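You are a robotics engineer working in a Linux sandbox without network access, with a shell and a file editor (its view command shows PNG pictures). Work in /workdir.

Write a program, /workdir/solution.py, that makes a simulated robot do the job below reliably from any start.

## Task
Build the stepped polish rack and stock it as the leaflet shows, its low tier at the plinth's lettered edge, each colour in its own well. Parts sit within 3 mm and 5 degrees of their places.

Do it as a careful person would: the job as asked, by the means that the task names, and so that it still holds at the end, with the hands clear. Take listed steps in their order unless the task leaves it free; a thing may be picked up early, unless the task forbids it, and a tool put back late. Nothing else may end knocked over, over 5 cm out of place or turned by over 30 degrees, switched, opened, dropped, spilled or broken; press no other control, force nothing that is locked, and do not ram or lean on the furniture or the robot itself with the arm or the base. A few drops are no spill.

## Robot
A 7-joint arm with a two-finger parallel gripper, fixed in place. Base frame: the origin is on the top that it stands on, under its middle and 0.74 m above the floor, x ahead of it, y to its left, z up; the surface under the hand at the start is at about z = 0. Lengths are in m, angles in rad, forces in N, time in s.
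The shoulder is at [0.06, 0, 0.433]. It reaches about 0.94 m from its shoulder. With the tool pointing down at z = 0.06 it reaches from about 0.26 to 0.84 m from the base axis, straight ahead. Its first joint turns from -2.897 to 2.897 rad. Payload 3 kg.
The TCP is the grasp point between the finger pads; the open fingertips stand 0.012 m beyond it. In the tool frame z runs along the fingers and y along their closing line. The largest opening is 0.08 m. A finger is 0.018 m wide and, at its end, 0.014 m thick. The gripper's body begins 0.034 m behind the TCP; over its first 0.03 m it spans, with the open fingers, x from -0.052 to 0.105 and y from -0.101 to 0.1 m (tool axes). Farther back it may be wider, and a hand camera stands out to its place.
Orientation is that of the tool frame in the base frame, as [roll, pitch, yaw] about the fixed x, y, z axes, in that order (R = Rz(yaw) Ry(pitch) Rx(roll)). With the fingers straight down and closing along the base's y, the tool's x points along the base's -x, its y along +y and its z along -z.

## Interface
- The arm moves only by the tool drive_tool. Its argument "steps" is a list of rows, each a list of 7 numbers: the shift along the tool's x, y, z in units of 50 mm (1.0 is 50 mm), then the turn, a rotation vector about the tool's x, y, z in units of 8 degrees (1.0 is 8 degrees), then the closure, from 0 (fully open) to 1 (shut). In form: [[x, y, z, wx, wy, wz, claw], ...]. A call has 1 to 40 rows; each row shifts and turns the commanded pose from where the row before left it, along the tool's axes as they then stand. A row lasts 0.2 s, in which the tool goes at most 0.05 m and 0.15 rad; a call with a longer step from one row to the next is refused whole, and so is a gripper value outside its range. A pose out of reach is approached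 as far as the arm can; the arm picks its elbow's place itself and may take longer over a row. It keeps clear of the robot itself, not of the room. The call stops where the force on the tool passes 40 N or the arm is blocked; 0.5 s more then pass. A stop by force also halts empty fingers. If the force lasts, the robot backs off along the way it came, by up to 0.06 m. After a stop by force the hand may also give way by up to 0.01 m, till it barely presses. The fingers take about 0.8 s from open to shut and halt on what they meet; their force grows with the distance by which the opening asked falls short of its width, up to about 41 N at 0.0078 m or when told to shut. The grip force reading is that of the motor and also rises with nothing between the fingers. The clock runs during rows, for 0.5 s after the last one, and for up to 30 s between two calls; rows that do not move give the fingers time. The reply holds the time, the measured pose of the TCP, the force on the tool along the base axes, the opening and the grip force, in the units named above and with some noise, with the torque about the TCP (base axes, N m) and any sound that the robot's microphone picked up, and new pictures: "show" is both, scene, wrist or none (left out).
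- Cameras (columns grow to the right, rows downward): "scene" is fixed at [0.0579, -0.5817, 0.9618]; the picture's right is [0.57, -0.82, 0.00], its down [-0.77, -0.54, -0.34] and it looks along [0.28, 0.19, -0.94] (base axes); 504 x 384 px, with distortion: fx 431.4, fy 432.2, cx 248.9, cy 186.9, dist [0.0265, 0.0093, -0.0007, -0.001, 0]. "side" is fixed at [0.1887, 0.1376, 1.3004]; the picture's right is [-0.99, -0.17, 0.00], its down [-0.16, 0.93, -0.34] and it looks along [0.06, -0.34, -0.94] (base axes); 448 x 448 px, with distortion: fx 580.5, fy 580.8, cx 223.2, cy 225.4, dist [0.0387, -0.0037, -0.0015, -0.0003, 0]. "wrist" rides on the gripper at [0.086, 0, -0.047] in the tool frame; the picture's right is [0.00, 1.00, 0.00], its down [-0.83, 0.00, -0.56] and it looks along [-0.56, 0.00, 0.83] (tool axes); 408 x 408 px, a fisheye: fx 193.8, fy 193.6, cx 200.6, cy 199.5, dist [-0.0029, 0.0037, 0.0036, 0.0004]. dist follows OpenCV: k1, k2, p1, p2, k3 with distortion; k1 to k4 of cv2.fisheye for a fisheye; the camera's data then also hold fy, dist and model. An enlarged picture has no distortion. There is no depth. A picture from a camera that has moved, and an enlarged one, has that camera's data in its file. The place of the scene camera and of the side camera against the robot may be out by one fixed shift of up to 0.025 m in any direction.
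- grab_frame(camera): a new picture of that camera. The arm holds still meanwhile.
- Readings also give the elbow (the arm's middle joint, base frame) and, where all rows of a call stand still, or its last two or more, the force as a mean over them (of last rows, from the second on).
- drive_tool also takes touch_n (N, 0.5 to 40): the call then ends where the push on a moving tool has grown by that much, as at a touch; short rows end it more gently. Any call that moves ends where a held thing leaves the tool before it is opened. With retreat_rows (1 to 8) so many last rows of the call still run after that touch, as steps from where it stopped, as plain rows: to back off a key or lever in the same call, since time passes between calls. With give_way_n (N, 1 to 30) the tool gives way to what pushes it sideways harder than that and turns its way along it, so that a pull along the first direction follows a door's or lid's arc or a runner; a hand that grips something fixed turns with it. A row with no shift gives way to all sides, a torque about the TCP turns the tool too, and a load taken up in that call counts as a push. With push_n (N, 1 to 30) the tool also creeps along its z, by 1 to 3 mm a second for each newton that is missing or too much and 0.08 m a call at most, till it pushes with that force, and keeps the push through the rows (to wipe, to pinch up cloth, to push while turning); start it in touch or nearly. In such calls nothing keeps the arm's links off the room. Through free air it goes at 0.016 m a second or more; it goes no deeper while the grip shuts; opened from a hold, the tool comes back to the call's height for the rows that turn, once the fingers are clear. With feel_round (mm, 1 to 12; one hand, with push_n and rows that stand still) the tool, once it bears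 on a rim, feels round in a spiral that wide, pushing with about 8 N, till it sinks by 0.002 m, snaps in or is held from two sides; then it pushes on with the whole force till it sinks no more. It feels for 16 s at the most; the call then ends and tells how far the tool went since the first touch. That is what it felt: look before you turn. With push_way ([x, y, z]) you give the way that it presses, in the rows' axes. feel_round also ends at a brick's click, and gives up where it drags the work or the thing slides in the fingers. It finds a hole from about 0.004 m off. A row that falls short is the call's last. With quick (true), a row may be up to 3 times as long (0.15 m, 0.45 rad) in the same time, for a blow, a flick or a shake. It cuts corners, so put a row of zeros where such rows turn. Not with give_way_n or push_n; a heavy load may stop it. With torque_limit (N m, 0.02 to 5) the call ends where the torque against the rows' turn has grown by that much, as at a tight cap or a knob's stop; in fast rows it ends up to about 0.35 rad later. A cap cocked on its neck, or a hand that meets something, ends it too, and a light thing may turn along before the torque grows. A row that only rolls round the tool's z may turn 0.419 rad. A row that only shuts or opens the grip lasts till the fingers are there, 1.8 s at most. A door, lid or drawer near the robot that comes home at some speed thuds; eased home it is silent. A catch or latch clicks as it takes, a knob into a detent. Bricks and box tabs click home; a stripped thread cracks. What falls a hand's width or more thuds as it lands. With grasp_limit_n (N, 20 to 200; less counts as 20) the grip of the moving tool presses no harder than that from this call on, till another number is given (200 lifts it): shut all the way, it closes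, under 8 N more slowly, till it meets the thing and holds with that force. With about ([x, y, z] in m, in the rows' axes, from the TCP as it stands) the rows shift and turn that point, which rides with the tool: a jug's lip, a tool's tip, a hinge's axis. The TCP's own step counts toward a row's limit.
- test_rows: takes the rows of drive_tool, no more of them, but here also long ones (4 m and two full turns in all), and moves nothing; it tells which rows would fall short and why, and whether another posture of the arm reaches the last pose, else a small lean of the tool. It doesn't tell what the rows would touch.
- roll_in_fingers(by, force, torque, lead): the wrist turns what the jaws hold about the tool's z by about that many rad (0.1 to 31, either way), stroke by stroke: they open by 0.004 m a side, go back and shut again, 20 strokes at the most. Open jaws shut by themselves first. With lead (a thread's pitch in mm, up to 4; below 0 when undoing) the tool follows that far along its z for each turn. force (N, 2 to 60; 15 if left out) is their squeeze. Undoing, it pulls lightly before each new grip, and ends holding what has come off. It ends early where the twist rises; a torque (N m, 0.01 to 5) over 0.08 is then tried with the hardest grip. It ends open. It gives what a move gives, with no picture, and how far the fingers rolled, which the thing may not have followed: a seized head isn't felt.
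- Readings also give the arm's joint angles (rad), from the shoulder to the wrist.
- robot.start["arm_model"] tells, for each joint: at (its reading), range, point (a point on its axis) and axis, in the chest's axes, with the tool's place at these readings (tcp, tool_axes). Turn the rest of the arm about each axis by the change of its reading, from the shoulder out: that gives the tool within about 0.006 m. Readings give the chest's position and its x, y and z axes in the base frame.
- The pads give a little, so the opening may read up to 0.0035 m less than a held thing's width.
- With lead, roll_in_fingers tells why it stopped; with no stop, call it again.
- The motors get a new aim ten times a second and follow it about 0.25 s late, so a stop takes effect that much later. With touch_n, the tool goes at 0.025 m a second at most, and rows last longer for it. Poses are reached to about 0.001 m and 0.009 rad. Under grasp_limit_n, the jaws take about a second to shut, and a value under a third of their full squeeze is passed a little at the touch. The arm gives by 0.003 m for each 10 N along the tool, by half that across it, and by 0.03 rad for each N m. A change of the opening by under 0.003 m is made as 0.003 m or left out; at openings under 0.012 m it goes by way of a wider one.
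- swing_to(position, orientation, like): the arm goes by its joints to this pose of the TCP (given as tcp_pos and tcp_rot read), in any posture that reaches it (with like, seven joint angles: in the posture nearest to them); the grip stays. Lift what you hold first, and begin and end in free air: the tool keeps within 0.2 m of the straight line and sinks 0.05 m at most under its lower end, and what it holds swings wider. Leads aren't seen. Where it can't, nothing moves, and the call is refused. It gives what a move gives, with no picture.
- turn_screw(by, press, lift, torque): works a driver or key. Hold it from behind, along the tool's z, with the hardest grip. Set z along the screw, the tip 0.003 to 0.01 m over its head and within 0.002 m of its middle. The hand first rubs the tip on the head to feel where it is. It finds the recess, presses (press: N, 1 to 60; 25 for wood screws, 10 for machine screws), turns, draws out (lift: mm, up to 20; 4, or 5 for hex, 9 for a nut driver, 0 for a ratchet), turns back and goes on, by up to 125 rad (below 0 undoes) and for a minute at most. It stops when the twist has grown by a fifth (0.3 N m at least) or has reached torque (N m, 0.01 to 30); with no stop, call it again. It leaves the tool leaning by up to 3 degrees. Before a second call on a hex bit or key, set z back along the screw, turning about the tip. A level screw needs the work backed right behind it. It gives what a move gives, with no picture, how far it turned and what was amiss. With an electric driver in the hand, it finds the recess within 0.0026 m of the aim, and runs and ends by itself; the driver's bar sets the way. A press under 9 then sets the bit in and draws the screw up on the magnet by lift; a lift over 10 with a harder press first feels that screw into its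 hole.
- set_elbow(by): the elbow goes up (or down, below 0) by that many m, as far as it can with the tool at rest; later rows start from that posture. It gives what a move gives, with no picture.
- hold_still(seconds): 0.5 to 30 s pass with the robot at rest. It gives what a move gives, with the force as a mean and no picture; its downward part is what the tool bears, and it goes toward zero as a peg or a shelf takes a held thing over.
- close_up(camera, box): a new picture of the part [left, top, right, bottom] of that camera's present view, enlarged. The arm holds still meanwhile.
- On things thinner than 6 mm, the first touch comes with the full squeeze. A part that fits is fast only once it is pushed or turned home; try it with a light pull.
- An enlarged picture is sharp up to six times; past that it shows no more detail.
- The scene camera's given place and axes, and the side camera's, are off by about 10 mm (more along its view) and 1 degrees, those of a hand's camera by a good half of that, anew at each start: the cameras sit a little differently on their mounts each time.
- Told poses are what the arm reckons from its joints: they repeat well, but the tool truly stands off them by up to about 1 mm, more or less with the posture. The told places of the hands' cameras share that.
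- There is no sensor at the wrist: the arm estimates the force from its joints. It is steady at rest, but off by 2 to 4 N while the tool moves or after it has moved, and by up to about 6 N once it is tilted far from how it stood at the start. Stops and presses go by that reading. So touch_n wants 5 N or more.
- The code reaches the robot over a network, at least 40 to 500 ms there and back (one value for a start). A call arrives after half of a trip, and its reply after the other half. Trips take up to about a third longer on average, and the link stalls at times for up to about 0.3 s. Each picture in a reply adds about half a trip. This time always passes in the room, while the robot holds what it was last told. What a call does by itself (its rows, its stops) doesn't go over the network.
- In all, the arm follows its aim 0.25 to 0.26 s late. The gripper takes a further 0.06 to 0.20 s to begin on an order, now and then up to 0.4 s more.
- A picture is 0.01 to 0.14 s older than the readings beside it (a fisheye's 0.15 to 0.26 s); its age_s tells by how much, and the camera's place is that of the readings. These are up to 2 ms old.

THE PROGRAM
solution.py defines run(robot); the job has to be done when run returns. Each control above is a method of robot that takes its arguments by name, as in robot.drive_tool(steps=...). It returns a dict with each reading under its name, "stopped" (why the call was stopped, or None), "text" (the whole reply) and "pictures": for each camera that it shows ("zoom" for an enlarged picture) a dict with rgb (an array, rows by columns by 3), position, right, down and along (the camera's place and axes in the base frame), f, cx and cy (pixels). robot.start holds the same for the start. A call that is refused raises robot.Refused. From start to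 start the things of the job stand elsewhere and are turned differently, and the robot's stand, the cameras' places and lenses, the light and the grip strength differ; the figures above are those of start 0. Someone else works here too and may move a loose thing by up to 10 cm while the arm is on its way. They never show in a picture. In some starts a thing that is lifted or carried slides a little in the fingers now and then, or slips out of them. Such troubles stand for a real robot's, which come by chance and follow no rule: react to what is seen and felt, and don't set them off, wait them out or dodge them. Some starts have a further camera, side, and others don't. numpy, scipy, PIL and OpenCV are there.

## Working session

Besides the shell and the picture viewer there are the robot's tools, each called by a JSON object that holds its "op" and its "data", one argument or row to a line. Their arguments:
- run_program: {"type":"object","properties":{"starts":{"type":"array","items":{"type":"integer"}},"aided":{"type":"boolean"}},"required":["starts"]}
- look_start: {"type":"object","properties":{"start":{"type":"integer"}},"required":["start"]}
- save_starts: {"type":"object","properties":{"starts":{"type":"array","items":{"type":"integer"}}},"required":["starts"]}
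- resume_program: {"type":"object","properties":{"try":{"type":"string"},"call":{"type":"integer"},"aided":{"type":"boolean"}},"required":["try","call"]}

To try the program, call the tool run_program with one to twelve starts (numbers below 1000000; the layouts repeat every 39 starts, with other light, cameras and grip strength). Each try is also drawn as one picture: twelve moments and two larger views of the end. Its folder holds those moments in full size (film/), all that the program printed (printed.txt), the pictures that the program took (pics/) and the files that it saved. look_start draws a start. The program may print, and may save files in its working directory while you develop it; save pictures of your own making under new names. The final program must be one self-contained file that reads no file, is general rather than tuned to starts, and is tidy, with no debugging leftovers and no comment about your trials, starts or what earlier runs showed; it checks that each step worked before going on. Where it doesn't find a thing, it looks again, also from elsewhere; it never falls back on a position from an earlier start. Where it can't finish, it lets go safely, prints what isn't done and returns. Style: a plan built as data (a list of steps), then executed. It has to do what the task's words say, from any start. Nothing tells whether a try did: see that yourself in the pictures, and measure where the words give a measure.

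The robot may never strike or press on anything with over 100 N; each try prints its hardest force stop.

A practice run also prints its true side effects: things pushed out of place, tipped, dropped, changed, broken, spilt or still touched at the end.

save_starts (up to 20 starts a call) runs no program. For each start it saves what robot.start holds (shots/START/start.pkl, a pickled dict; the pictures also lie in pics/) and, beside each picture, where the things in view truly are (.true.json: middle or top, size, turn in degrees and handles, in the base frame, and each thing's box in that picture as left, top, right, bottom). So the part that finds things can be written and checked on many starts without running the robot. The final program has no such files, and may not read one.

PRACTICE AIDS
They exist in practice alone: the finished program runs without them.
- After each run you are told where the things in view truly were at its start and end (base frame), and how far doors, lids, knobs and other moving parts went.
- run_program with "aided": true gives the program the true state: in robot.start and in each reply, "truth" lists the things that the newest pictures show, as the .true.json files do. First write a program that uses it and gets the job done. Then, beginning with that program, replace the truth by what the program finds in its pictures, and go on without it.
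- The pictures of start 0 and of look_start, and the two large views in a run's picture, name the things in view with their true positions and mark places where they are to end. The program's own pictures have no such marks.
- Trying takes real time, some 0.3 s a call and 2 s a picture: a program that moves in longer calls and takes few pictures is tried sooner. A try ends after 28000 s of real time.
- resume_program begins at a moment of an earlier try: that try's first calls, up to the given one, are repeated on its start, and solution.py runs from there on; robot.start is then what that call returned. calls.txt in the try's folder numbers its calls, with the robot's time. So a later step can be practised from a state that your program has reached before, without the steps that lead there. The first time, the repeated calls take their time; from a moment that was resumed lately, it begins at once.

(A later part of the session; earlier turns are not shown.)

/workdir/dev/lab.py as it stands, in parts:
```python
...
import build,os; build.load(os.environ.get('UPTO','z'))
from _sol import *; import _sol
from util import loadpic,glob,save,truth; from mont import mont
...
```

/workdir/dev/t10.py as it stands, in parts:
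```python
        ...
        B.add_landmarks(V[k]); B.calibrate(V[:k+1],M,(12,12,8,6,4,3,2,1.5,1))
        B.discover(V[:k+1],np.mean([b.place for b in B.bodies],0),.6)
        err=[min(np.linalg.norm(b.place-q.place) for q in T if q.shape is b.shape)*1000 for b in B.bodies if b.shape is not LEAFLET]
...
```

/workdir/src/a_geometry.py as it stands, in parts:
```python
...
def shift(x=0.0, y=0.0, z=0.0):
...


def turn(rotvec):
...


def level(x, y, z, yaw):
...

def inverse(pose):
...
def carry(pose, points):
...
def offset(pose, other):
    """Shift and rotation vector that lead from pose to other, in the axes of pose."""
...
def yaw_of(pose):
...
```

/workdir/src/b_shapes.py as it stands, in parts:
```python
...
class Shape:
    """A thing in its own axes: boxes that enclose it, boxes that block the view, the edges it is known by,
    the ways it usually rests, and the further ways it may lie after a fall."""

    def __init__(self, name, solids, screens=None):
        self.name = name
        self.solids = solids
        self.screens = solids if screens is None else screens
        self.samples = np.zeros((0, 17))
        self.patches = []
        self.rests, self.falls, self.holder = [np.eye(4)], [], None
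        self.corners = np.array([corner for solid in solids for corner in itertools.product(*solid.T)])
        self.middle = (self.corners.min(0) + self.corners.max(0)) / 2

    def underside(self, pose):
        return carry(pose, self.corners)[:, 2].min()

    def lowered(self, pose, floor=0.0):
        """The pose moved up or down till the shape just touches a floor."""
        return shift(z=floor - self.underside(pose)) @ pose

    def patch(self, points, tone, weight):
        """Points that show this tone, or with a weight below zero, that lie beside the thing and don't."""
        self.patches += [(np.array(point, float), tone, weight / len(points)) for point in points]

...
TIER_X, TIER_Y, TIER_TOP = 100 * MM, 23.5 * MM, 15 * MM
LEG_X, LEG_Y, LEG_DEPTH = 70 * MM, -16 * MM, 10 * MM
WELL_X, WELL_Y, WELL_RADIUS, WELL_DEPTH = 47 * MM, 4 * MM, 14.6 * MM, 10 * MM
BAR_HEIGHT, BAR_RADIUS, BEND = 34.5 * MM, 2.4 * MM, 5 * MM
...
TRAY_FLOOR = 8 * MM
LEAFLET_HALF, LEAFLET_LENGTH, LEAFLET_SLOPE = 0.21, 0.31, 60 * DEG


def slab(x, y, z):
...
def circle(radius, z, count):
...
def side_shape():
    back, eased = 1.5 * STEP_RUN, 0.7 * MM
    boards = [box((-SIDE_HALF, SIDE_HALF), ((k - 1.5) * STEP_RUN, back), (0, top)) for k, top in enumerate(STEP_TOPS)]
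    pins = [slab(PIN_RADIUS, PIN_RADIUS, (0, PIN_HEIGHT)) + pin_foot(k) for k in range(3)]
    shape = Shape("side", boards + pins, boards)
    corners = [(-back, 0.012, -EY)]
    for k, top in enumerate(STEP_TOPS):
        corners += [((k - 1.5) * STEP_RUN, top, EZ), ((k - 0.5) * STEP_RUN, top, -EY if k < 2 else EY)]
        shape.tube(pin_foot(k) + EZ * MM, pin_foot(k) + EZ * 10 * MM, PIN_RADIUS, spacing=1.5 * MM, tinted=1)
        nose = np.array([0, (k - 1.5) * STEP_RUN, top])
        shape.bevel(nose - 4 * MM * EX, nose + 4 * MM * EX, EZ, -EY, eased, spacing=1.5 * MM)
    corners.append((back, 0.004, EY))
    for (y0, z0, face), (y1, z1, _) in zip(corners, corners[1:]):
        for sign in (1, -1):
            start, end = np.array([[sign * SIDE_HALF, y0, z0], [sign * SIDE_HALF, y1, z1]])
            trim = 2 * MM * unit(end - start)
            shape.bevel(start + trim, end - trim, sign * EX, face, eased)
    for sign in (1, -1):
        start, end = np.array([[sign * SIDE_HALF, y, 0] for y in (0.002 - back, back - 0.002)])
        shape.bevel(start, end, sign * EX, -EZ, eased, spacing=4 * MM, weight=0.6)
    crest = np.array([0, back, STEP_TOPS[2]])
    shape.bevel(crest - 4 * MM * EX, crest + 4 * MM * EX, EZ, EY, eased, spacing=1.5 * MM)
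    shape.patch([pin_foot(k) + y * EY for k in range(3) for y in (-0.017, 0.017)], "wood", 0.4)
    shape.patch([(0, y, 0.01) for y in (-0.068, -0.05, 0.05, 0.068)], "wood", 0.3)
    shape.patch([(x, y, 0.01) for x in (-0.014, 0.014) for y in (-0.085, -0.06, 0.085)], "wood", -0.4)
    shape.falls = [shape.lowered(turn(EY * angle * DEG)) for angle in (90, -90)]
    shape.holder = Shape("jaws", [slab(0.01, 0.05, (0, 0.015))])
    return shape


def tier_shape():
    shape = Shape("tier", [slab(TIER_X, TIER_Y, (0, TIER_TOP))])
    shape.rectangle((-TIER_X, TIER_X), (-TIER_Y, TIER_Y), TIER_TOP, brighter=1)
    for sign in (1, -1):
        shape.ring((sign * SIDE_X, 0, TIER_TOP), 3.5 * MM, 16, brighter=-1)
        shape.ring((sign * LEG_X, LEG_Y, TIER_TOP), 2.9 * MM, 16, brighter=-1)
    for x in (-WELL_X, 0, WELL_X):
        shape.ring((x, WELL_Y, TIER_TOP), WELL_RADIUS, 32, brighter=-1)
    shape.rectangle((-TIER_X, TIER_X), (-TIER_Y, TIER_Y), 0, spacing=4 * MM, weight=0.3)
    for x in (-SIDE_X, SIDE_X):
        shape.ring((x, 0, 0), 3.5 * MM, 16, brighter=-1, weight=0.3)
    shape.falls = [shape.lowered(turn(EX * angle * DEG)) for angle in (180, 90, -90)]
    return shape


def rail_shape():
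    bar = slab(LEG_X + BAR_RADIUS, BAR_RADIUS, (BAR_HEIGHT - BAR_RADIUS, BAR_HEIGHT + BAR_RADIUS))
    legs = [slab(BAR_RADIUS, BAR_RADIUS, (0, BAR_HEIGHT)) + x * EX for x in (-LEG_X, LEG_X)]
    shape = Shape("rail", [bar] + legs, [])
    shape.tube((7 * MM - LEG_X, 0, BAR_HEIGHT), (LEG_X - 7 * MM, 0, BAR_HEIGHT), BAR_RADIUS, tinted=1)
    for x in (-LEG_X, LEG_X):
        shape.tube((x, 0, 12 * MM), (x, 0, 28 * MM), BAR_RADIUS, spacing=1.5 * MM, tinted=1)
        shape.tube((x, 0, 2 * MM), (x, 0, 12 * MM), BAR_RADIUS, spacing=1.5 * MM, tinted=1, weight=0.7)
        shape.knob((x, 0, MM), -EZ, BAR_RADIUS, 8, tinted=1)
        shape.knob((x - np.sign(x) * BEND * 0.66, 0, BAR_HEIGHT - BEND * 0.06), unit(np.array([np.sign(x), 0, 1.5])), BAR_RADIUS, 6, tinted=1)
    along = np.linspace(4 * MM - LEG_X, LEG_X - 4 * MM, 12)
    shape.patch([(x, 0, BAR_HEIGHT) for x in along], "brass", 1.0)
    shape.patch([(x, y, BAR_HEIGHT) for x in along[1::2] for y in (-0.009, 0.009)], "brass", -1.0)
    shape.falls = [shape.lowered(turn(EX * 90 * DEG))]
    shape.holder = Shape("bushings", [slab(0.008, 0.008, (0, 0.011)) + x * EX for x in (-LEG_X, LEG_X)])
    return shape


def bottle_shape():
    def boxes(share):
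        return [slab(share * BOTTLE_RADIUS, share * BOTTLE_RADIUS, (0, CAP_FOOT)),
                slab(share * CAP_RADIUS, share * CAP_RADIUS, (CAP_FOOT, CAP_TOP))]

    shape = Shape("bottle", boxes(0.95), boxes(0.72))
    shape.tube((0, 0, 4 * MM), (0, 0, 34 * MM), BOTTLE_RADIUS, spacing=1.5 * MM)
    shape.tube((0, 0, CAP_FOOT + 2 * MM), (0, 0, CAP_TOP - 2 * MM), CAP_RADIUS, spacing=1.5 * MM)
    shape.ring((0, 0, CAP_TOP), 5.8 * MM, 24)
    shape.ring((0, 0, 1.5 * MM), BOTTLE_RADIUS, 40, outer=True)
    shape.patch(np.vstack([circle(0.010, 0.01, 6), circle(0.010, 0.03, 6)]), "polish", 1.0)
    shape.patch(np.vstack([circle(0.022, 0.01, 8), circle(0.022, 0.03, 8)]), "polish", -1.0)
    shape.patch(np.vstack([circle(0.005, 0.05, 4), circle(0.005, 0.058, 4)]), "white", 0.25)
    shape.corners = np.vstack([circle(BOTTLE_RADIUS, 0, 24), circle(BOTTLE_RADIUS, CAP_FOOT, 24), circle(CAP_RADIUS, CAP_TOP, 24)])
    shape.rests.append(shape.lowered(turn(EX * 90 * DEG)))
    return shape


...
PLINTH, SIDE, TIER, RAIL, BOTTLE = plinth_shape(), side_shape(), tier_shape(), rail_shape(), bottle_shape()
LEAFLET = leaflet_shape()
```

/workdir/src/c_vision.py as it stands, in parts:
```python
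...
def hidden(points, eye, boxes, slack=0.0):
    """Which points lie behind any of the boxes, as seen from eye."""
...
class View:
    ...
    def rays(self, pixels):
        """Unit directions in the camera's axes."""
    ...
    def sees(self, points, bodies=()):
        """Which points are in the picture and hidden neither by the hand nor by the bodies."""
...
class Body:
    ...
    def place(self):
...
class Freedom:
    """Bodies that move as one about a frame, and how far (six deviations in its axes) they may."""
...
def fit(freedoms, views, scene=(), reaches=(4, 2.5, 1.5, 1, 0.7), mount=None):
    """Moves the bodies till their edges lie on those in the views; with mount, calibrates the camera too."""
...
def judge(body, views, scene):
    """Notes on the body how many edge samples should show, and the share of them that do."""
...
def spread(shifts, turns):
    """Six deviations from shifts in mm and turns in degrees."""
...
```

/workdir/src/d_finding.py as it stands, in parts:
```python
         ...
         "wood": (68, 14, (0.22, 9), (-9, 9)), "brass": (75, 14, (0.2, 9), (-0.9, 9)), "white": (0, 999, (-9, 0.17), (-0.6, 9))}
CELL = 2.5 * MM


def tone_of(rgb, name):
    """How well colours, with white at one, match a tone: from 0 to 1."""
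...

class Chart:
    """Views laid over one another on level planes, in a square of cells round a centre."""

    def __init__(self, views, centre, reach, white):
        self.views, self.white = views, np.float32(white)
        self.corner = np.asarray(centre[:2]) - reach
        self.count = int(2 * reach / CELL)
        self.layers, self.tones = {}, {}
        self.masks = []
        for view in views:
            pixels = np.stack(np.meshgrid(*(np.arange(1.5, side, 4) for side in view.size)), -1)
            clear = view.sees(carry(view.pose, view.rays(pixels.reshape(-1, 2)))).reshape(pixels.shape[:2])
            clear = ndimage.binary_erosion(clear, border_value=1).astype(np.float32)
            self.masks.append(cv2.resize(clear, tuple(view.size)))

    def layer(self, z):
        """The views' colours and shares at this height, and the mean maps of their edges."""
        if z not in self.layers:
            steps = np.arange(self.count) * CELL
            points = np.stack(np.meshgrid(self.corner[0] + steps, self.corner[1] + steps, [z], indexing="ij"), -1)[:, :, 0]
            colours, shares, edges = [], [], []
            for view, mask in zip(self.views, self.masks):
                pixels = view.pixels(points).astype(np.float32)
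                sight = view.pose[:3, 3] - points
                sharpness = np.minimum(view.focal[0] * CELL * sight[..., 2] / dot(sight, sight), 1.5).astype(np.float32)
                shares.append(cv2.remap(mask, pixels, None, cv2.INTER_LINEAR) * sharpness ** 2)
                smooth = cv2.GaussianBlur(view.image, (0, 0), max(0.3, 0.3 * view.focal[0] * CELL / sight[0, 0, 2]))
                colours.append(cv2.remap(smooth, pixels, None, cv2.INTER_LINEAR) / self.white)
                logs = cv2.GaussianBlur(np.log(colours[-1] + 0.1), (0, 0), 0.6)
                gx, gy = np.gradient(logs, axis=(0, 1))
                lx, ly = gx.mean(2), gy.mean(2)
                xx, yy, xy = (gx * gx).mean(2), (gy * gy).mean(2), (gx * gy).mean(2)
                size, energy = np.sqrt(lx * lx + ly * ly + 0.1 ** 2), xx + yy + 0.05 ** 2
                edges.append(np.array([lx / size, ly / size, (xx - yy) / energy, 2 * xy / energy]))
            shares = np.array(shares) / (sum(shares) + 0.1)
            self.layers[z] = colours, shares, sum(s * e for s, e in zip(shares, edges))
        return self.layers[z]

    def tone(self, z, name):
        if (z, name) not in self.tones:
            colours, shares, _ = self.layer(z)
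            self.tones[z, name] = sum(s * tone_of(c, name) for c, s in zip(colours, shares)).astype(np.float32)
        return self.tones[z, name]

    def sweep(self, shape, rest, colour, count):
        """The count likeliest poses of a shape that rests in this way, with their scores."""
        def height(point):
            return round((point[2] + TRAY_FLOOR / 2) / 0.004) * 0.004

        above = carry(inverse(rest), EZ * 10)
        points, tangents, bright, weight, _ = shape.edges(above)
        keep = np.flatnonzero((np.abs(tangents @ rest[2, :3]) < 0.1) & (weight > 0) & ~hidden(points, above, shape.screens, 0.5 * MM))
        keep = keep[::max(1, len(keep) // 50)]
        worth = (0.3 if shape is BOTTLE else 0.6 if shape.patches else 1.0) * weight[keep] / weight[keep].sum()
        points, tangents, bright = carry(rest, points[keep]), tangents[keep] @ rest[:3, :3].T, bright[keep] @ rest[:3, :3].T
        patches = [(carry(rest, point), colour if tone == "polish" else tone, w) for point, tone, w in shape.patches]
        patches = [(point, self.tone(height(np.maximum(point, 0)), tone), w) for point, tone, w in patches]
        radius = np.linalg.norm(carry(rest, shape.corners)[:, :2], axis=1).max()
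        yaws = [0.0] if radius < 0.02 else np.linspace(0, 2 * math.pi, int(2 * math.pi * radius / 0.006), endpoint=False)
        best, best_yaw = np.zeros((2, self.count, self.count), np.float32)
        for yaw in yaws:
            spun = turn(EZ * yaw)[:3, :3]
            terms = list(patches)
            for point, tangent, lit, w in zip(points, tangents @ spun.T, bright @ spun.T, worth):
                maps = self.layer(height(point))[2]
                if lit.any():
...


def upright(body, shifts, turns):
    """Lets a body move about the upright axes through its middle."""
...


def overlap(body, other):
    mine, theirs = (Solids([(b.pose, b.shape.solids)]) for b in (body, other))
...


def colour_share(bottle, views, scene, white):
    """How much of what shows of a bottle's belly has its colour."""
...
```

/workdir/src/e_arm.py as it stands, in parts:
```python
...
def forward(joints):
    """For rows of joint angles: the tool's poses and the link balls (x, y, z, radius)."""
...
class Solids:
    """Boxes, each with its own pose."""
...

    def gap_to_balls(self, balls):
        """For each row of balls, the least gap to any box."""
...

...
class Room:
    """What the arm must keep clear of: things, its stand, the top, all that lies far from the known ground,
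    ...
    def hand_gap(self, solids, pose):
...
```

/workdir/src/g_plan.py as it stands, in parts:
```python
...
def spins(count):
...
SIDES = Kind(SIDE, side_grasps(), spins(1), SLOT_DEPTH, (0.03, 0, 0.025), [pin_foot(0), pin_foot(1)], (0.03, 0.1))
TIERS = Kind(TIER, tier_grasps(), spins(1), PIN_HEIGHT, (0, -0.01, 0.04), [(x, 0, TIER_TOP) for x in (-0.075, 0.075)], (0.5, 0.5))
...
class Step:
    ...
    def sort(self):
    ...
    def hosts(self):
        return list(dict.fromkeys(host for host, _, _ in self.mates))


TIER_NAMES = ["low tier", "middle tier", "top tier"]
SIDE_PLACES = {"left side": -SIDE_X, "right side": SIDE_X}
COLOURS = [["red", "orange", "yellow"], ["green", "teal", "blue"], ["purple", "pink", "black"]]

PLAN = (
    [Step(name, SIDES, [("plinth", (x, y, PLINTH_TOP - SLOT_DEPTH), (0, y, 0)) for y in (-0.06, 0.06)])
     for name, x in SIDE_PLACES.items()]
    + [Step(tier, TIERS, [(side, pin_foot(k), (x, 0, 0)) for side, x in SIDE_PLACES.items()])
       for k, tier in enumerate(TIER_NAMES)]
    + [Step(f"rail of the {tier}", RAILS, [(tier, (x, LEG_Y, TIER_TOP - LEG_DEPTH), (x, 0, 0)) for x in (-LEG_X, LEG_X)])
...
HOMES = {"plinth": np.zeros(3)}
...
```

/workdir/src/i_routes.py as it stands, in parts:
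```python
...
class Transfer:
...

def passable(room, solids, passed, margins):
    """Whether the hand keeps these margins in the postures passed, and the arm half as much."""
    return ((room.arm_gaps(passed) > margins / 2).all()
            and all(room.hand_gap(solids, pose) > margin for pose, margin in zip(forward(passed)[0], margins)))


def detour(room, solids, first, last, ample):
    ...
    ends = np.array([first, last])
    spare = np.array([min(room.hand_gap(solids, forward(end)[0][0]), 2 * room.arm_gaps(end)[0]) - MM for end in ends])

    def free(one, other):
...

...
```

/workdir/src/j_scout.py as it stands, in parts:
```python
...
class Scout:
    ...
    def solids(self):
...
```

```bash
cd /workdir; python3 - <<'EOF'
p='src/b_shapes.py'; s=open(p).read()
s=s.replace("-16 * MM, 10 * MM","-16 * MM, 11.5 * MM").replace("14.6 * MM, 10 * MM","14.6 * MM, 11 * MM")
s=s.replace('''    """A thing in its own axes: boxes that enclose it, boxes that block the view, the edges it is known by,
    the ways it usually rests, and the further ways it may lie after a fall."""''','''    """A thing in its own axes: boxes that enclose it, boxes that block the view, the edges it is known by, the ways
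    it usually rests, those it may lie flat after a fall, those it may lean on other things, and its holder."""''')
s=s.replace("self.rests, self.falls, self.holder = [np.eye(4)], [], None","self.rests, self.falls, self.leans, self.holder = [np.eye(4)], [], [], None")
s=s.replace('''    shape.holder = Shape("jaws"''','''    shape.leans = [turn(EX * slope * DEG) @ turn(EY * sign * roll * DEG) for slope in range(-36, 37, 12)
                   for sign in (1, -1) for roll in (0, 18, 36, 52, 66, 78, 90, 102, 114) if roll or sign > 0]
    shape.holder = Shape("jaws"''')
s=s.replace('''    shape.falls = [shape.lowered(turn(EX * angle * DEG)) for angle in (180, 90, -90)]
''','''    shape.falls = [shape.lowered(turn(EX * angle * DEG)) for angle in (180, 90, -90)]
    shape.leans = ROD_LEANS
''')
s=s.replace('''    shape.holder = Shape("bushings"''','''    shape.leans = ROD_LEANS
    shape.holder = Shape("bushings"''')
s=s.replace('''    shape.rests.append(shape.lowered(turn(EX * 90 * DEG)))
''','''    shape.rests.append(shape.lowered(turn(EX * 90 * DEG)))
    shape.leans = [turn(EX * roll * DEG) for roll in range(0, 181, 18)]
''')
s=s.replace('''LEAFLET_HALF, LEAFLET_LENGTH, LEAFLET_SLOPE = 0.21, 0.31, 60 * DEG
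''','''LEAFLET_HALF, LEAFLET_LENGTH, LEAFLET_SLOPE = 0.21, 0.31, 60 * DEG
ROD_LEANS = [turn(EY * slope * DEG) @ turn(EX * roll * DEG) for slope in range(0, 55, 9) for roll in range(0, 360, 30)]
''')
s=s.replace('''    def patch(self''','''    def include(self, other, place):
        """Takes in the edges of another shape that stands at a place."""
        self.samples = np.vstack([self.samples, other.samples + np.r_[place, np.zeros(14)]])

    def patch(self''')
open(p,'w').write(s)

p='src/d_finding.py'; s=open(p).read()
a=s.index("class Chart:"); b=s.index("def upright(")
s=s[:a]+'''class Chart:
    """Views laid over one another on level planes, in a square of cells round a centre, with a margin to it.
    The edges of known bodies are left out."""

    def __init__(self, views, centre, reach, white, margin=0.14, known=()):
        self.views, self.white = views, np.float32(white)
        self.count, self.margin = int(2 * reach / CELL), int(margin / CELL)
        self.corner = np.asarray(centre[:2]) - reach
        self.layers, self.tones = {}, {}
        self.masks = []
        for view in views:
            pixels = np.stack(np.meshgrid(*(np.arange(1.5, side, 4) for side in view.size)), -1)
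            clear = view.sees(carry(view.pose, view.rays(pixels.reshape(-1, 2)))).reshape(pixels.shape[:2])
            mask = cv2.resize(ndimage.binary_erosion(clear, border_value=1).astype(np.float32), tuple(view.size))
            for body in known:
                points = carry(body.pose, body.shape.edges(carry(inverse(body.pose), view.pose[:3, 3]))[0])
                for pixel in view.pixels(points[view.sees(points, known)]).round().astype(int).tolist():
                    cv2.circle(mask, pixel, 2, 0, -1)
            self.masks.append(mask)

    def layer(self, z):
        """The views' colours and shares at this height, and the mean maps of their edges."""
        if z not in self.layers:
            steps = np.arange(-self.margin, self.count + self.margin) * CELL
            points = np.stack(np.meshgrid(self.corner[0] + steps, self.corner[1] + steps, [z], indexing="ij"), -1)[:, :, 0]
            colours, shares, edges = [], [], 0
            for view, mask in zip(self.views, self.masks):
                pixels = view.pixels(points).astype(np.float32)
                sight = view.pose[:3, 3] - points
                sharpness = np.clip(view.focal[0] * CELL * sight[..., 2] / dot(sight, sight), 0, 1.5).astype(np.float32)
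                shares.append(cv2.remap(mask, pixels, None, cv2.INTER_LINEAR) * sharpness ** 2)
                smooth = cv2.GaussianBlur(view.rgb, (0, 0), max(0.3, 0.3 * view.focal[0] * CELL / max(sight[0, 0, 2], 0.05)))
                colours.append(cv2.remap(smooth, pixels, None, cv2.INTER_LINEAR))
                gx, gy = np.gradient(cv2.GaussianBlur(np.log(colours[-1] / self.white + 0.1), (0, 0), 0.6), axis=(0, 1))
                lx, ly, xx, yy, xy = (cv2.transform(part, THIRDS) for part in (gx, gy, gx * gx, gy * gy, gx * gy))
                size, energy = np.sqrt(lx * lx + ly * ly + 0.1 ** 2), xx + yy + 0.05 ** 2
                edges = edges + shares[-1] * np.array([lx / size, ly / size, (xx - yy) / energy, 2 * xy / energy])
            total = sum(shares) + 0.1
            self.layers[z] = colours, [(share / total).astype(np.float16) for share in shares], edges / total
        return self.layers[z]

    def tone(self, z, name):
        if (z, name) not in self.tones:
            colours, shares, _ = self.layer(z)
            self.tones[z, name] = sum(s * tone_of(c / self.white, name) for c, s in zip(colours, shares)).astype(np.float32)
        return self.tones[z, name]

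    def sweep(self, shape, rest, colour, count):
        """The count likeliest poses of a shape that rests in this way, with their scores."""
        def height(point):
            return round((point[2] + TRAY_FLOOR / 2) / 0.004) * 0.004

        above = carry(inverse(rest), EZ * 10)
        points, tangents, bright, weight, _ = shape.edges(above)
        steepest = 0.1 if np.abs(rest[2, :3]).max() > 0.999 else 0.85
        keep = np.flatnonzero((np.abs(tangents @ rest[2, :3]) < steepest) & (weight > 0) & ~hidden(points, above, shape.screens, 0.5 * MM))
        keep = keep[::max(1, len(keep) // 50)]
        worth = (0.3 if shape is BOTTLE else 0.6 if shape.patches else 1.0) * weight[keep] / weight[keep].sum()
        points, spin_flat = carry(rest, points[keep]), rest[0, :3] + 1j * rest[1, :3]
        terms = []
        for point, along, lit, w in zip(points, tangents[keep] @ spin_flat, bright[keep] @ spin_flat, worth):
            maps, across = self.layer(height(point))[2], 1j * along / abs(along)
            pair, phase, power = (maps[:2], across * np.sign((lit / across).real), 1) if lit else (maps[2:], across ** 2, 2)
            terms += [(point, pair[0], w * phase, power), (point, pair[1], -1j * w * phase, power)]
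        for point, tone, w in shape.patches:
            point = carry(rest, point)
            terms.append((point, self.tone(height(np.maximum(point, 0)), colour if tone == "polish" else tone), w, 0))
        points, charts, phases, powers = zip(*terms)
        spots, phases, powers = np.array(points) @ (1, 1j, 0) / CELL, np.array(phases), np.array(powers)
        radius = np.linalg.norm(carry(rest, shape.corners)[:, :2], axis=1).max()
        yaws = [0.0] if radius < 0.02 else np.linspace(0, 2 * math.pi, int(2 * math.pi * radius / 0.006), endpoint=False)
        best, best_yaw = np.zeros((2, self.count, self.count), np.float32)
        for yaw in yaws:
            spun = np.round(spots * np.exp(1j * yaw)) + self.margin * (1 + 1j)
            cells = np.clip([spun.real, spun.imag], 0, 2 * self.margin).astype(int).T.tolist()
            score = np.zeros_like(best)
            for (i, j), chart, w in zip(cells, charts, (phases * np.exp(1j * yaw * powers)).real.tolist()):
                cv2.scaleAdd(chart[i:i + self.count, j:j + self.count], w, score, score)
            best_yaw[score > best] = yaw
            best = np.maximum(best, score)
        peaks = np.argwhere((best == cv2.dilate(best, np.ones((13, 13)))) & (best > 0.1))
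        peaks = sorted(map(tuple, peaks), key=lambda peak: -best[peak])[:count]
        return [(level(*(self.corner + np.array(peak) * CELL), 0, best_yaw[peak]) @ rest, float(best[peak])) for peak in peaks]


'''+s[b:]
s=s.replace("CELL = 2.5 * MM\n","CELL = 2.5 * MM\nTHIRDS = np.full((1, 3), 1 / 3)\n")
a=s.index("def overlap("); b=s.index("def colour_share")
s=s[:a]+'''def overlap(body, others):
    """Whether so much of a body lies within others that it cannot be a thing of its own."""
    points = carry(body.pose, body.shape.samples[::3, :3])
    balls = np.c_[points, np.full(len(points), 3 * MM)][:, None]
    return np.mean(Solids([(b.pose, b.shape.solids) for b in others]).gap_to_balls(balls) < 0) > 0.5


'''+s[b:]
open(p,'w').write(s)

p='src/g_plan.py'; s=open(p).read()
s=s.replace('''        return list(dict.fromkeys(host for host, _, _ in self.mates))
''','''        return list(dict.fromkeys(host for host, _, _ in self.mates))

    @property
    def needs(self):
        """The steps that must be done first; among the rails and among the bottles the order is free."""
        return [step.name for step in PLAN[:PLAN.index(self)] if step.kind is not self.kind or self.kind in (SIDES, TIERS)]
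''')
open(p,'w').write(s)

p='src/e_arm.py'; s=open(p).read()
s=s.replace('''    def gap_to_balls(self, balls):''','''    def underside(self, pose):
        frames = pose @ self.frames
        return (frames[:, 2, 3] - dot(np.abs(frames[:, 2, :3]), self.halves)).min()

    def gap_to_balls(self, balls):''')
open(p,'w').write(s)
p='src/i_routes.py'; s=open(p).read()
s=s.replace("all(room.hand_gap(solids, pose) > margin for pose, margin in zip(forward(passed)[0], margins)))","all(roominess(room, solids, pose) > margin for pose, margin in zip(forward(passed)[0], margins)))")
s=s.replace("spare = np.array([min(room.hand_gap(solids, forward(end)[0][0]),","spare = np.array([min(roominess(room, solids, forward(end)[0][0]),")
s=s.replace('''def passable(''','''def roominess(room, solids, pose):
    return min(room.hand_gap(solids, pose), solids.underside(pose) - 2 * TRAY_FLOOR)


def passable(''')
open(p,'w').write(s)
EOF
cat > src/h_bench.py <<'EOF'


# ---------------------------------------------------------------- what is known of the work place

# For each shape: how many there are, the least score in a sweep and the least support of a fit.
STOCK = {PLINTH: (1, 0.4, 0.7), LEAFLET: (1, 0.3, 0.7), TIER: (3, 0.55, 0.62), SIDE: (2, 0.65, 0.5), RAIL: (3, 0.85, 0.33),
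         BOTTLE: (1, 0.5, 0.45)}
SORTS = [(shape, "") for shape in STOCK if shape is not BOTTLE] + [(BOTTLE, colour) for row in COLOURS for colour in row]


class Bench:
    """The things that have been seen: loose ones, the one in hand, and by name those that make up the rack."""

    def __init__(self):
        self.loose, self.held, self.built = [], None, {}
        self.fixtures, self.vacated, self.balks, self.phantoms = [], [], [], []
        self.last_seen = {}
        self.rack_lost = False
        self.white = np.full(3, 170.0)
        self.ground = [np.array([0.39, 0.0, 0.0])]

    @property
    def bodies(self):
        return self.loose + list(self.built.values())

    def all_of(self, shape, colour=""):
        return [b for b in self.bodies + [self.held] if b and b.shape is shape and b.colour == colour]

    def missing(self):
        return [sort for sort in SORTS if len(self.all_of(*sort)) < STOCK[sort[0]][0]]

    def room(self, *without):
        return Room([b for b in self.bodies + self.fixtures if b not in without], self.ground, self.balks)

    def lose(self, body):
        self.last_seen[body.shape, body.colour] = body.place
        self.loose = [b for b in self.loose if b is not body]
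        self.built = {name: b for name, b in self.built.items() if b is not body}

    def pick_up(self, part):
        self.loose.remove(part)
        self.held = part
        self.fixtures += part.holders
        if part.pose[2, 2] > 0.99 and not part.astray:
            self.vacated.append(Body(part.shape, part.pose))

    # ---- the rack

    def seat(self, step):
        """Where a step's part belongs, going by its hosts."""
        targets = np.array([carry(self.built[host].pose, point) for host, point, _ in step.mates])
        own = np.array([point for _, _, point in step.mates])
        yaw = yaw_of(self.built[step.hosts[0]].pose)
        if len(own) > 1:
            yaw = math.atan2(*(targets[1] - targets[0])[1::-1]) - math.atan2(*(own[1] - own[0])[1::-1])
        return level(*targets.mean(0), yaw) @ shift(*-own.mean(0))

    def seated(self, step, views):
        """The step's part if the views show it in its seat, or None."""
        seat, shape = self.seat(step), step.kind.shape
        part = Body(shape, seat, step.colour)
        scene = [b for b in self.bodies if b is not self.built.get(step.name)]
        fit([Freedom([part], seat @ shift(*shape.middle), spread(1.5, 1.5))], views, scene, (3, 2, 1.5, 1, 0.7))
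        off = np.linalg.norm(part.place - carry(seat, shape.middle))
        say("   seated?", step.name, offset(seat, part.pose) * 1000, "%.2f %.0f" % (part.support, part.evidence))
        if (part.support > 0.45 and off < 2.5 * MM and part.pose[2, 2] > math.cos(4 * DEG)
                and (not step.colour or colour_share(part, views, scene, self.white) > 0.1)):
            part.pose = seat
            return part
        return None

    def place_rack(self, pose):
        for name, body in self.built.items():
            body.pose = level(*pose[:2, 3], 0, yaw_of(pose)) @ shift(*HOMES[name])

    def fit_rack(self, views, leeway, reaches, screens=()):
        """Fits the rack as one piece; tells what share of its edges then show."""
        plinth, rack = self.built["plinth"], list(self.built.values())
        self.place_rack(plinth.pose)
        freedom = Freedom(rack, plinth.pose, spread((leeway, leeway, 0.6), (0.03, 0.03, leeway / 2)))
        fit([freedom], views, self.bodies + list(screens), reaches)
        return sum(b.support * b.evidence for b in rack) / (sum(b.evidence for b in rack) + 1e-9)

    def measure_rack(self, views, hosts=(), screens=()):
        """Finds the rack near its known place, and the hosts within their play; notes if it is not there."""
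        before = self.built["plinth"].pose
        share = self.fit_rack(views, 1, (2.5, 1.5, 1), screens)
        if share < 0.65:
            near = self.built["plinth"].pose
            wider = self.fit_rack(views, 5, (8, 6, 4, 2.5, 1.5, 1), screens)
            if wider < share + 0.08:
                self.place_rack(near)
                wider = self.fit_rack(views, 1, (1,), screens)
            share = wider
        say("   rack share %.2f" % share)
        self.rack_lost = share < 0.45
        if self.rack_lost:
            self.place_rack(before)
        elif hosts:
            fit([upright(self.built[name], (0.5, 0.5, 0.2), (0.1, 0.1, 0.3)) for name in hosts], views, self.bodies + list(screens), (1.5, 1, 0.7, 0.7))

    def find_rack(self, views):
        """Looks for the rack, as far as it is built, all round its last place."""
        self.measure_rack(views)
        if self.rack_lost:
            before = self.built["plinth"].pose
            whole = Shape("rack", [solid + HOMES[name] for name, b in self.built.items() for solid in b.shape.screens])
            for name, body in self.built.items():
                whole.include(body.shape, HOMES[name])
            for pose, _ in Chart(wide(views), before[:3, 3], 0.2, self.white).sweep(whole, np.eye(4), "", 4):
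                self.place_rack(min((pose @ end for end in spins(2)), key=lambda pose: gap(before, pose)[1]))
                self.measure_rack(views)
                if not self.rack_lost:
                    self.ground += list(carry(self.built["plinth"].pose, PLINTH.corners))
                    return
            self.place_rack(before)

    # ---- loose things

    def settle(self, shape, colour, pose, views):
        """The body that fits the views best near a pose, on the top or on a tray."""
        scene = [b for b in self.bodies if np.linalg.norm(b.place - pose[:3, 3]) < 0.3]
        ends = spins(2) if shape is TIER else spins(1)
        floors = [TRAY_FLOOR] if shape is RAIL and pose[2, 2] > 0.9 else [0, TRAY_FLOOR]
        tried = [Body(shape, shape.lowered(pose, floor) @ end, colour) for floor in floors for end in ends]
        for body in tried:
            fit([upright(body, (4, 4, 0.3), (0.05, 0.05, 3))], views, scene + body.holders, (5, 4, 2.5, 1.5, 1))
        return max(tried, key=lambda body: body.support)

    def refitted(self, part, views, reaches):
        """A copy of a loose part, fitted afresh to the views."""
        scene = [b for b in self.bodies if b is not part] + part.holders
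        floors = [0, TRAY_FLOOR] if part.shape is BOTTLE and not part.astray else [part.shape.underside(part.pose)]
        leeway = (4, 3) if part.astray else ((4, 4, 0.5), (0.1, 0.1, 3))
        tried = [Body(part.shape, part.shape.lowered(part.pose, floor), part.colour) for floor in floors]
        for body in tried:
            fit([upright(body, *leeway)], views + list(part.views), scene, reaches)
            judge(body, views, scene + [body])
        best = max(tried, key=lambda body: body.support)
        if part.colour and colour_share(best, views, scene, self.white) < 0.1:
            best.support /= 2
        return best

    def confirm(self, part, views):
        """Fits a part to near views; tells whether it is there, and forgets it if not."""
        body = self.refitted(part, views, (6, 4, 2.5, 1.5, 1, 0.7))
        if body.support < 0.4:
            self.phantoms.append(part)
            self.lose(part)
        else:
            part.pose = body.pose
        return body.support >= 0.4

    def review(self, views, but=None):
        """Checks the loose things near the camera, and forgets those that the views show to be gone."""
        for part in [b for b in self.loose if b.shape is not LEAFLET and b is not but]:
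            if min(np.linalg.norm((part.place - view.pose[:3, 3])[:2]) for view in views) < 0.2:
                body = self.refitted(part, views, (4, 2.5, 1.5))
                say("   review", part.shape.name, part.colour, (body.place - part.place) * 1000, "%.2f %.0f" % (body.support, body.evidence))
                if body.support < 0.25 and body.evidence > 0.3 * len(part.shape.samples):
                    self.lose(part)

    def admit(self, body, views, least_support):
        """Takes a body for a missing thing, if it is a good likeness and nothing else is known to be there."""
        if (body.support > least_support and (body.shape, body.colour) in self.missing() and not overlap(body, self.bodies)
                and (not body.colour or colour_share(body, views, self.bodies, self.white) > 0.15)):
            self.loose.append(body)

    def discover(self, views, centre, reach, sorts=SORTS, sure=0.0):
        """Adds the missing things that the views show resting in their usual way within reach of a centre."""
        sorts = [sort for sort in self.missing() if sort in sorts]
        chart = Chart(wide(views), centre, reach, self.white, 0.27 if (LEAFLET, "") in sorts else 0.14)
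        for shape, colour in sorts:
            count, least_score, least_support = STOCK[shape]
            found = [(score, self.settle(shape, colour, pose, views)) for rest in shape.rests
                     for pose, score in chart.sweep(shape, rest, colour, count + 1) if score > least_score]
            for _, body in sorted(found, key=lambda pair: -pair[0] - pair[1].support):
                self.admit(body, views, max(least_support, sure))

    def rummage(self, views, centre, reach, sort):
        """Bodies of a sort that the views may show within reach of a centre, however they lie or lean; the likeliest first."""
        shape, colour = sort
        scene = [b for b in self.bodies if np.linalg.norm((b.place - centre)[:2]) < reach + 0.15]
        top = max([0.03] + [carry(b.pose, b.shape.corners)[:, 2].max() for b in scene if b.shape in (PLINTH, TIER, SIDE) and shape is not SIDE])
        chart = Chart(wide(views), centre, reach, self.white, 0.11, scene)
        guesses = [guess for lean in shape.leans for floor in np.arange(-0.004, top + 0.004, 0.014)
                   for guess in chart.sweep(shape, shape.lowered(lean @ shift(*-shape.middle), floor), colour, 2)]
        bodies, begun = [], []
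        for pose, _ in sorted(guesses, key=lambda guess: -guess[1]):
            body = Body(shape, pose, colour, astray=True)
            if len(begun) < 24 and sum(np.linalg.norm(body.place - place) < 0.02 for place in begun) < 6 and not overlap(body, scene):
                begun.append(body.place)
                for end in spins(2) if shape is TIER else spins(1):
                    bodies.append(replace(body, pose=pose @ end))
                    fit([upright(bodies[-1], 6, 10)], views, scene, (6, 5, 4, 2.5, 1.5, 1))
        bodies = [b for b in bodies if not overlap(b, scene) and shape.underside(b.pose) > -0.006]
        return sorted(bodies, key=lambda body: -body.support * body.evidence / (body.evidence + 40))

    def add_landmarks(self, view):
        """Adds the plinth and the tiers that one view shows, however far off the camera's told pose is."""
        chart = Chart([view], view.pose[:3, 3], 0.42, self.white)
        for shape, floor in ((PLINTH, 0), (TIER, TRAY_FLOOR)):
            count, least_score, least_support = STOCK[shape]
            for pose, score in chart.sweep(shape, np.eye(4), "", count):
                body = Body(shape, shift(z=floor) @ pose)
                if score > least_score and (shape, "") in self.missing() and not overlap(body, self.bodies):
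                    trial = Body(shape, body.pose)
                    fit([upright(trial, (10, 10, 12), (1, 1, 3))], [view], (), (6, 4, 2.5, 1.5, 1))
                    if trial.support > least_support:
                        self.loose.append(body)

    def calibrate(self, views, mount, reaches):
        """Finds how the camera sits on the hand from the plinth and the tiers, and what white looks like."""
        marks = [b for b in self.bodies if b.shape in (PLINTH, TIER)]
        for body in marks:
            body.pose = level(*body.pose[:2, 3], 0 if body.shape is PLINTH else TRAY_FLOOR, yaw_of(body.pose))
        fit([upright(b, (20, 20, 0.3 if b.shape is PLINTH else 2), (0.05, 0.05, 5)) for b in marks], views, self.bodies, reaches, mount)
        spots = [carry(b.pose, (x, y, TIER_TOP)) for b in self.all_of(TIER) for x in (-0.07, -0.0235, 0.0235, 0.07) for y in (-0.006, 0.006)]
        if spots:
            shown = [view.colours(view.pixels(np.array(spots)))[view.sees(np.array(spots), self.bodies)] for view in views]
            self.white = np.median(np.vstack(shown + [self.white]), 0)
EOF
cat >> src/c_vision.py <<'EOF'


def wide(views):
    """The whole pictures among the views."""
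    return [view for view in views if view.bend is not None]
EOF
sed -i 's/^from _sol import \*; import _sol/from _sol import *; import _sol; _sol.say=print if os.environ.get("SAY") else (lambda *a:None)/' dev/lab.py
cd dev; sed -i 's/B.bodies\],0),.6)/B.bodies],0),.5)/' t10.py; export OMP_NUM_THREADS=1 OPENBLAS_NUM_THREADS=1;  (timeout 500 python3 t10.py 9 10 12 > /tmp/a.txt 2>&1 &  timeout 500 python3 t10.py 16 2 30 > /tmp/b.txt 2>&1; wait); cat /tmp/a.txt /tmp/b.txt | cut -c1-220
```

```text
-- 9 [ 1.98 -3.04 -9.48 -0.69 -4.26 -1.19]
0 8.9s [-1.09  3.84  1.   -1.1  -3.67  0.2 ] missing ['rail', 'red', 'orange', 'green', 'pink'] err [ 5  4  5  5  4  4  6 60 32  4 55]
1 11.2s [-0.3   0.79 -0.14  0.44 -2.59  1.64] missing ['rail', 'red', 'orange', 'green', 'pink'] err [ 1  1  3  2  1  1  3 57 31  2 55]
2 14.7s [-0.53 -0.79 -0.8  -0.38 -0.43  2.13] missing ['rail'] err [  2   2   3   2   1   2   3   4   2  24  54   3   3 125  47]
3 16.9s [ 0.5   0.54 -0.7   2.43  1.87 -2.62] missing ['green', 'pink'] err [ 1  2  3  2  2  2  7  5  8  0  1  1 56  1  0 60]
-- 10 [ 6.97 -0.36 -3.33 15.27 -7.33  4.15]
0 9.4s [-7.19  1.07 -0.42 -4.02  3.94 -4.62] missing ['tier', 'side'] err [ 6  5  5  2 13 12  7 13  9 10  7 53 74]
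1 11.9s [-1.18  1.28  0.09  2.65 -0.29  3.11] missing [] err [ 1  2  2  2  1  1  1  5  5  9  9  2  8  2  1  2 52 78]
2 14.2s [-0.    1.05 -0.32  1.48  0.1  -0.03] missing [] err [ 0  2  2  2  1  1  2  3  2  1  1  1  2  1  1  2 50 79]
3 17.3s [ 0.16  1.14 -0.27  1.76  0.31 -0.84] missing [] err [ 0  1  1  1  1  1  6  6  7  1  2  1  2  1  1  2 50 79]
-- 12 [ -3.41  -1.88  12.47 -11.46  -1.29   1.96]
0 8.6s [ 2.89 -0.93  0.95  1.18 -3.93 -1.91] missing ['rail', 'red', 'orange', 'yellow', 'green', 'teal', 'blue', 'purple', 'pink'] err [  2   3   2   2   3   3 387 509]
1 11.1s [ 2.05 -0.41  0.15 -1.   -1.13 -3.83] missing ['rail', 'red', 'orange', 'green', 'pink', 'black'] err [ 2  3  2  2  2  3 12  2  2  4]
2 14.1s [-0.05 -1.38 -0.63 -0.27  0.87 -2.11] missing ['rail', 'orange', 'green', 'pink', 'black'] err [ 2  3  2  2  2  3  2 11  1  1 42]
3 16.1s [ 0.34 -0.34 -0.87  2.01  1.63 -2.72] missing ['orange', 'green', 'pink'] err [ 2  3  3  2  2  3  6  7  8  1  1  1  1  1 77]
-- 16 [-1.4  -8.67 -9.79 -4.58  3.22  8.11]
0 9.0s [ 2.03  9.03  4.86  4.58 -4.5  -7.41] missing ['rail', 'red', 'orange', 'green', 'blue', 'purple', 'pink'] err [ 10   8   9   9   8  13 390  13  26 464]
1 11.6s [ 2.87  2.3   1.24  2.21 -1.16 -6.44] missing ['rail', 'orange', 'green', 'pink'] err [ 4  3  3  2  3  3 15  6  5  6 30 78]
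2 13.6s [ 0.62 -0.07 -0.21  0.58  0.68 -2.24] missing ['rail', 'orange', 'green'] err [  1   2   1   1   1   2  10   0   1   1   2  31 131  74]
3 17.4s [ 0.8   1.23 -0.32  3.64  0.9  -2.25] missing ['orange', 'green', 'pink'] err [ 1  2  2  2  1  2  6  7  8  0  1  1  2  1 75]
-- 2 [ 2.72  2.97 -3.34  4.97 -6.59  0.55]
0 8.6s [-1.4  -2.68 -0.14 -5.82 -2.52 -4.14] missing ['rail', 'red', 'orange', 'green', 'teal', 'blue', 'purple', 'pink'] err [  3   3   3   2   2   3  27 585]
1 11.3s [-0.37 -1.92 -0.39 -4.18 -1.82 -0.01] missing ['rail', 'orange', 'green', 'pink'] err [  1   2   2   1   2   2  21  12  22   3  13 534]
2 14.0s [-1.12 -1.18 -0.55  0.16 -0.45  1.46] missing ['rail', 'orange', 'green', 'pink'] err [  2   3   3   2   3   3   2   3   3   3   3  13 109]
3 16.2s [ 0.62 -0.45 -0.73  2.19  1.48 -3.24] missing ['orange', 'green', 'pink'] err [  2   2   3   2   2   3   2   3   3   0   1   1   2   1 496]
-- 30 [ 9.02 -1.    2.36  6.09  6.14 -6.01]
0 9.3s [-9.06  1.15 -2.99 -1.11 -6.53  5.89] missing ['tier', 'side'] err [ 10   7  11  10  12  16  11  16 111  14  12 103  72]
1 12.0s [-11.67   2.18   0.58   3.79   0.86   4.39] missing ['leaflet', 'yellow'] err [ 10  12  12  12  12  11  11  11  12  14  15  15 110  14  11 102 804]
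2 14.8s [-2.91  0.73 -0.18  1.04 -1.9   9.22] missing [] err [  3   4   4   4   5   4   3   3   3   4   5  12   5 107   4   3  93  76]
3 17.0s [-2.37  0.98 -0.16  1.5  -1.28  7.48] missing [] err [  2   3   4   3   4   3   3   4   3   1   4   3   4 107   3   3  93  76]
```

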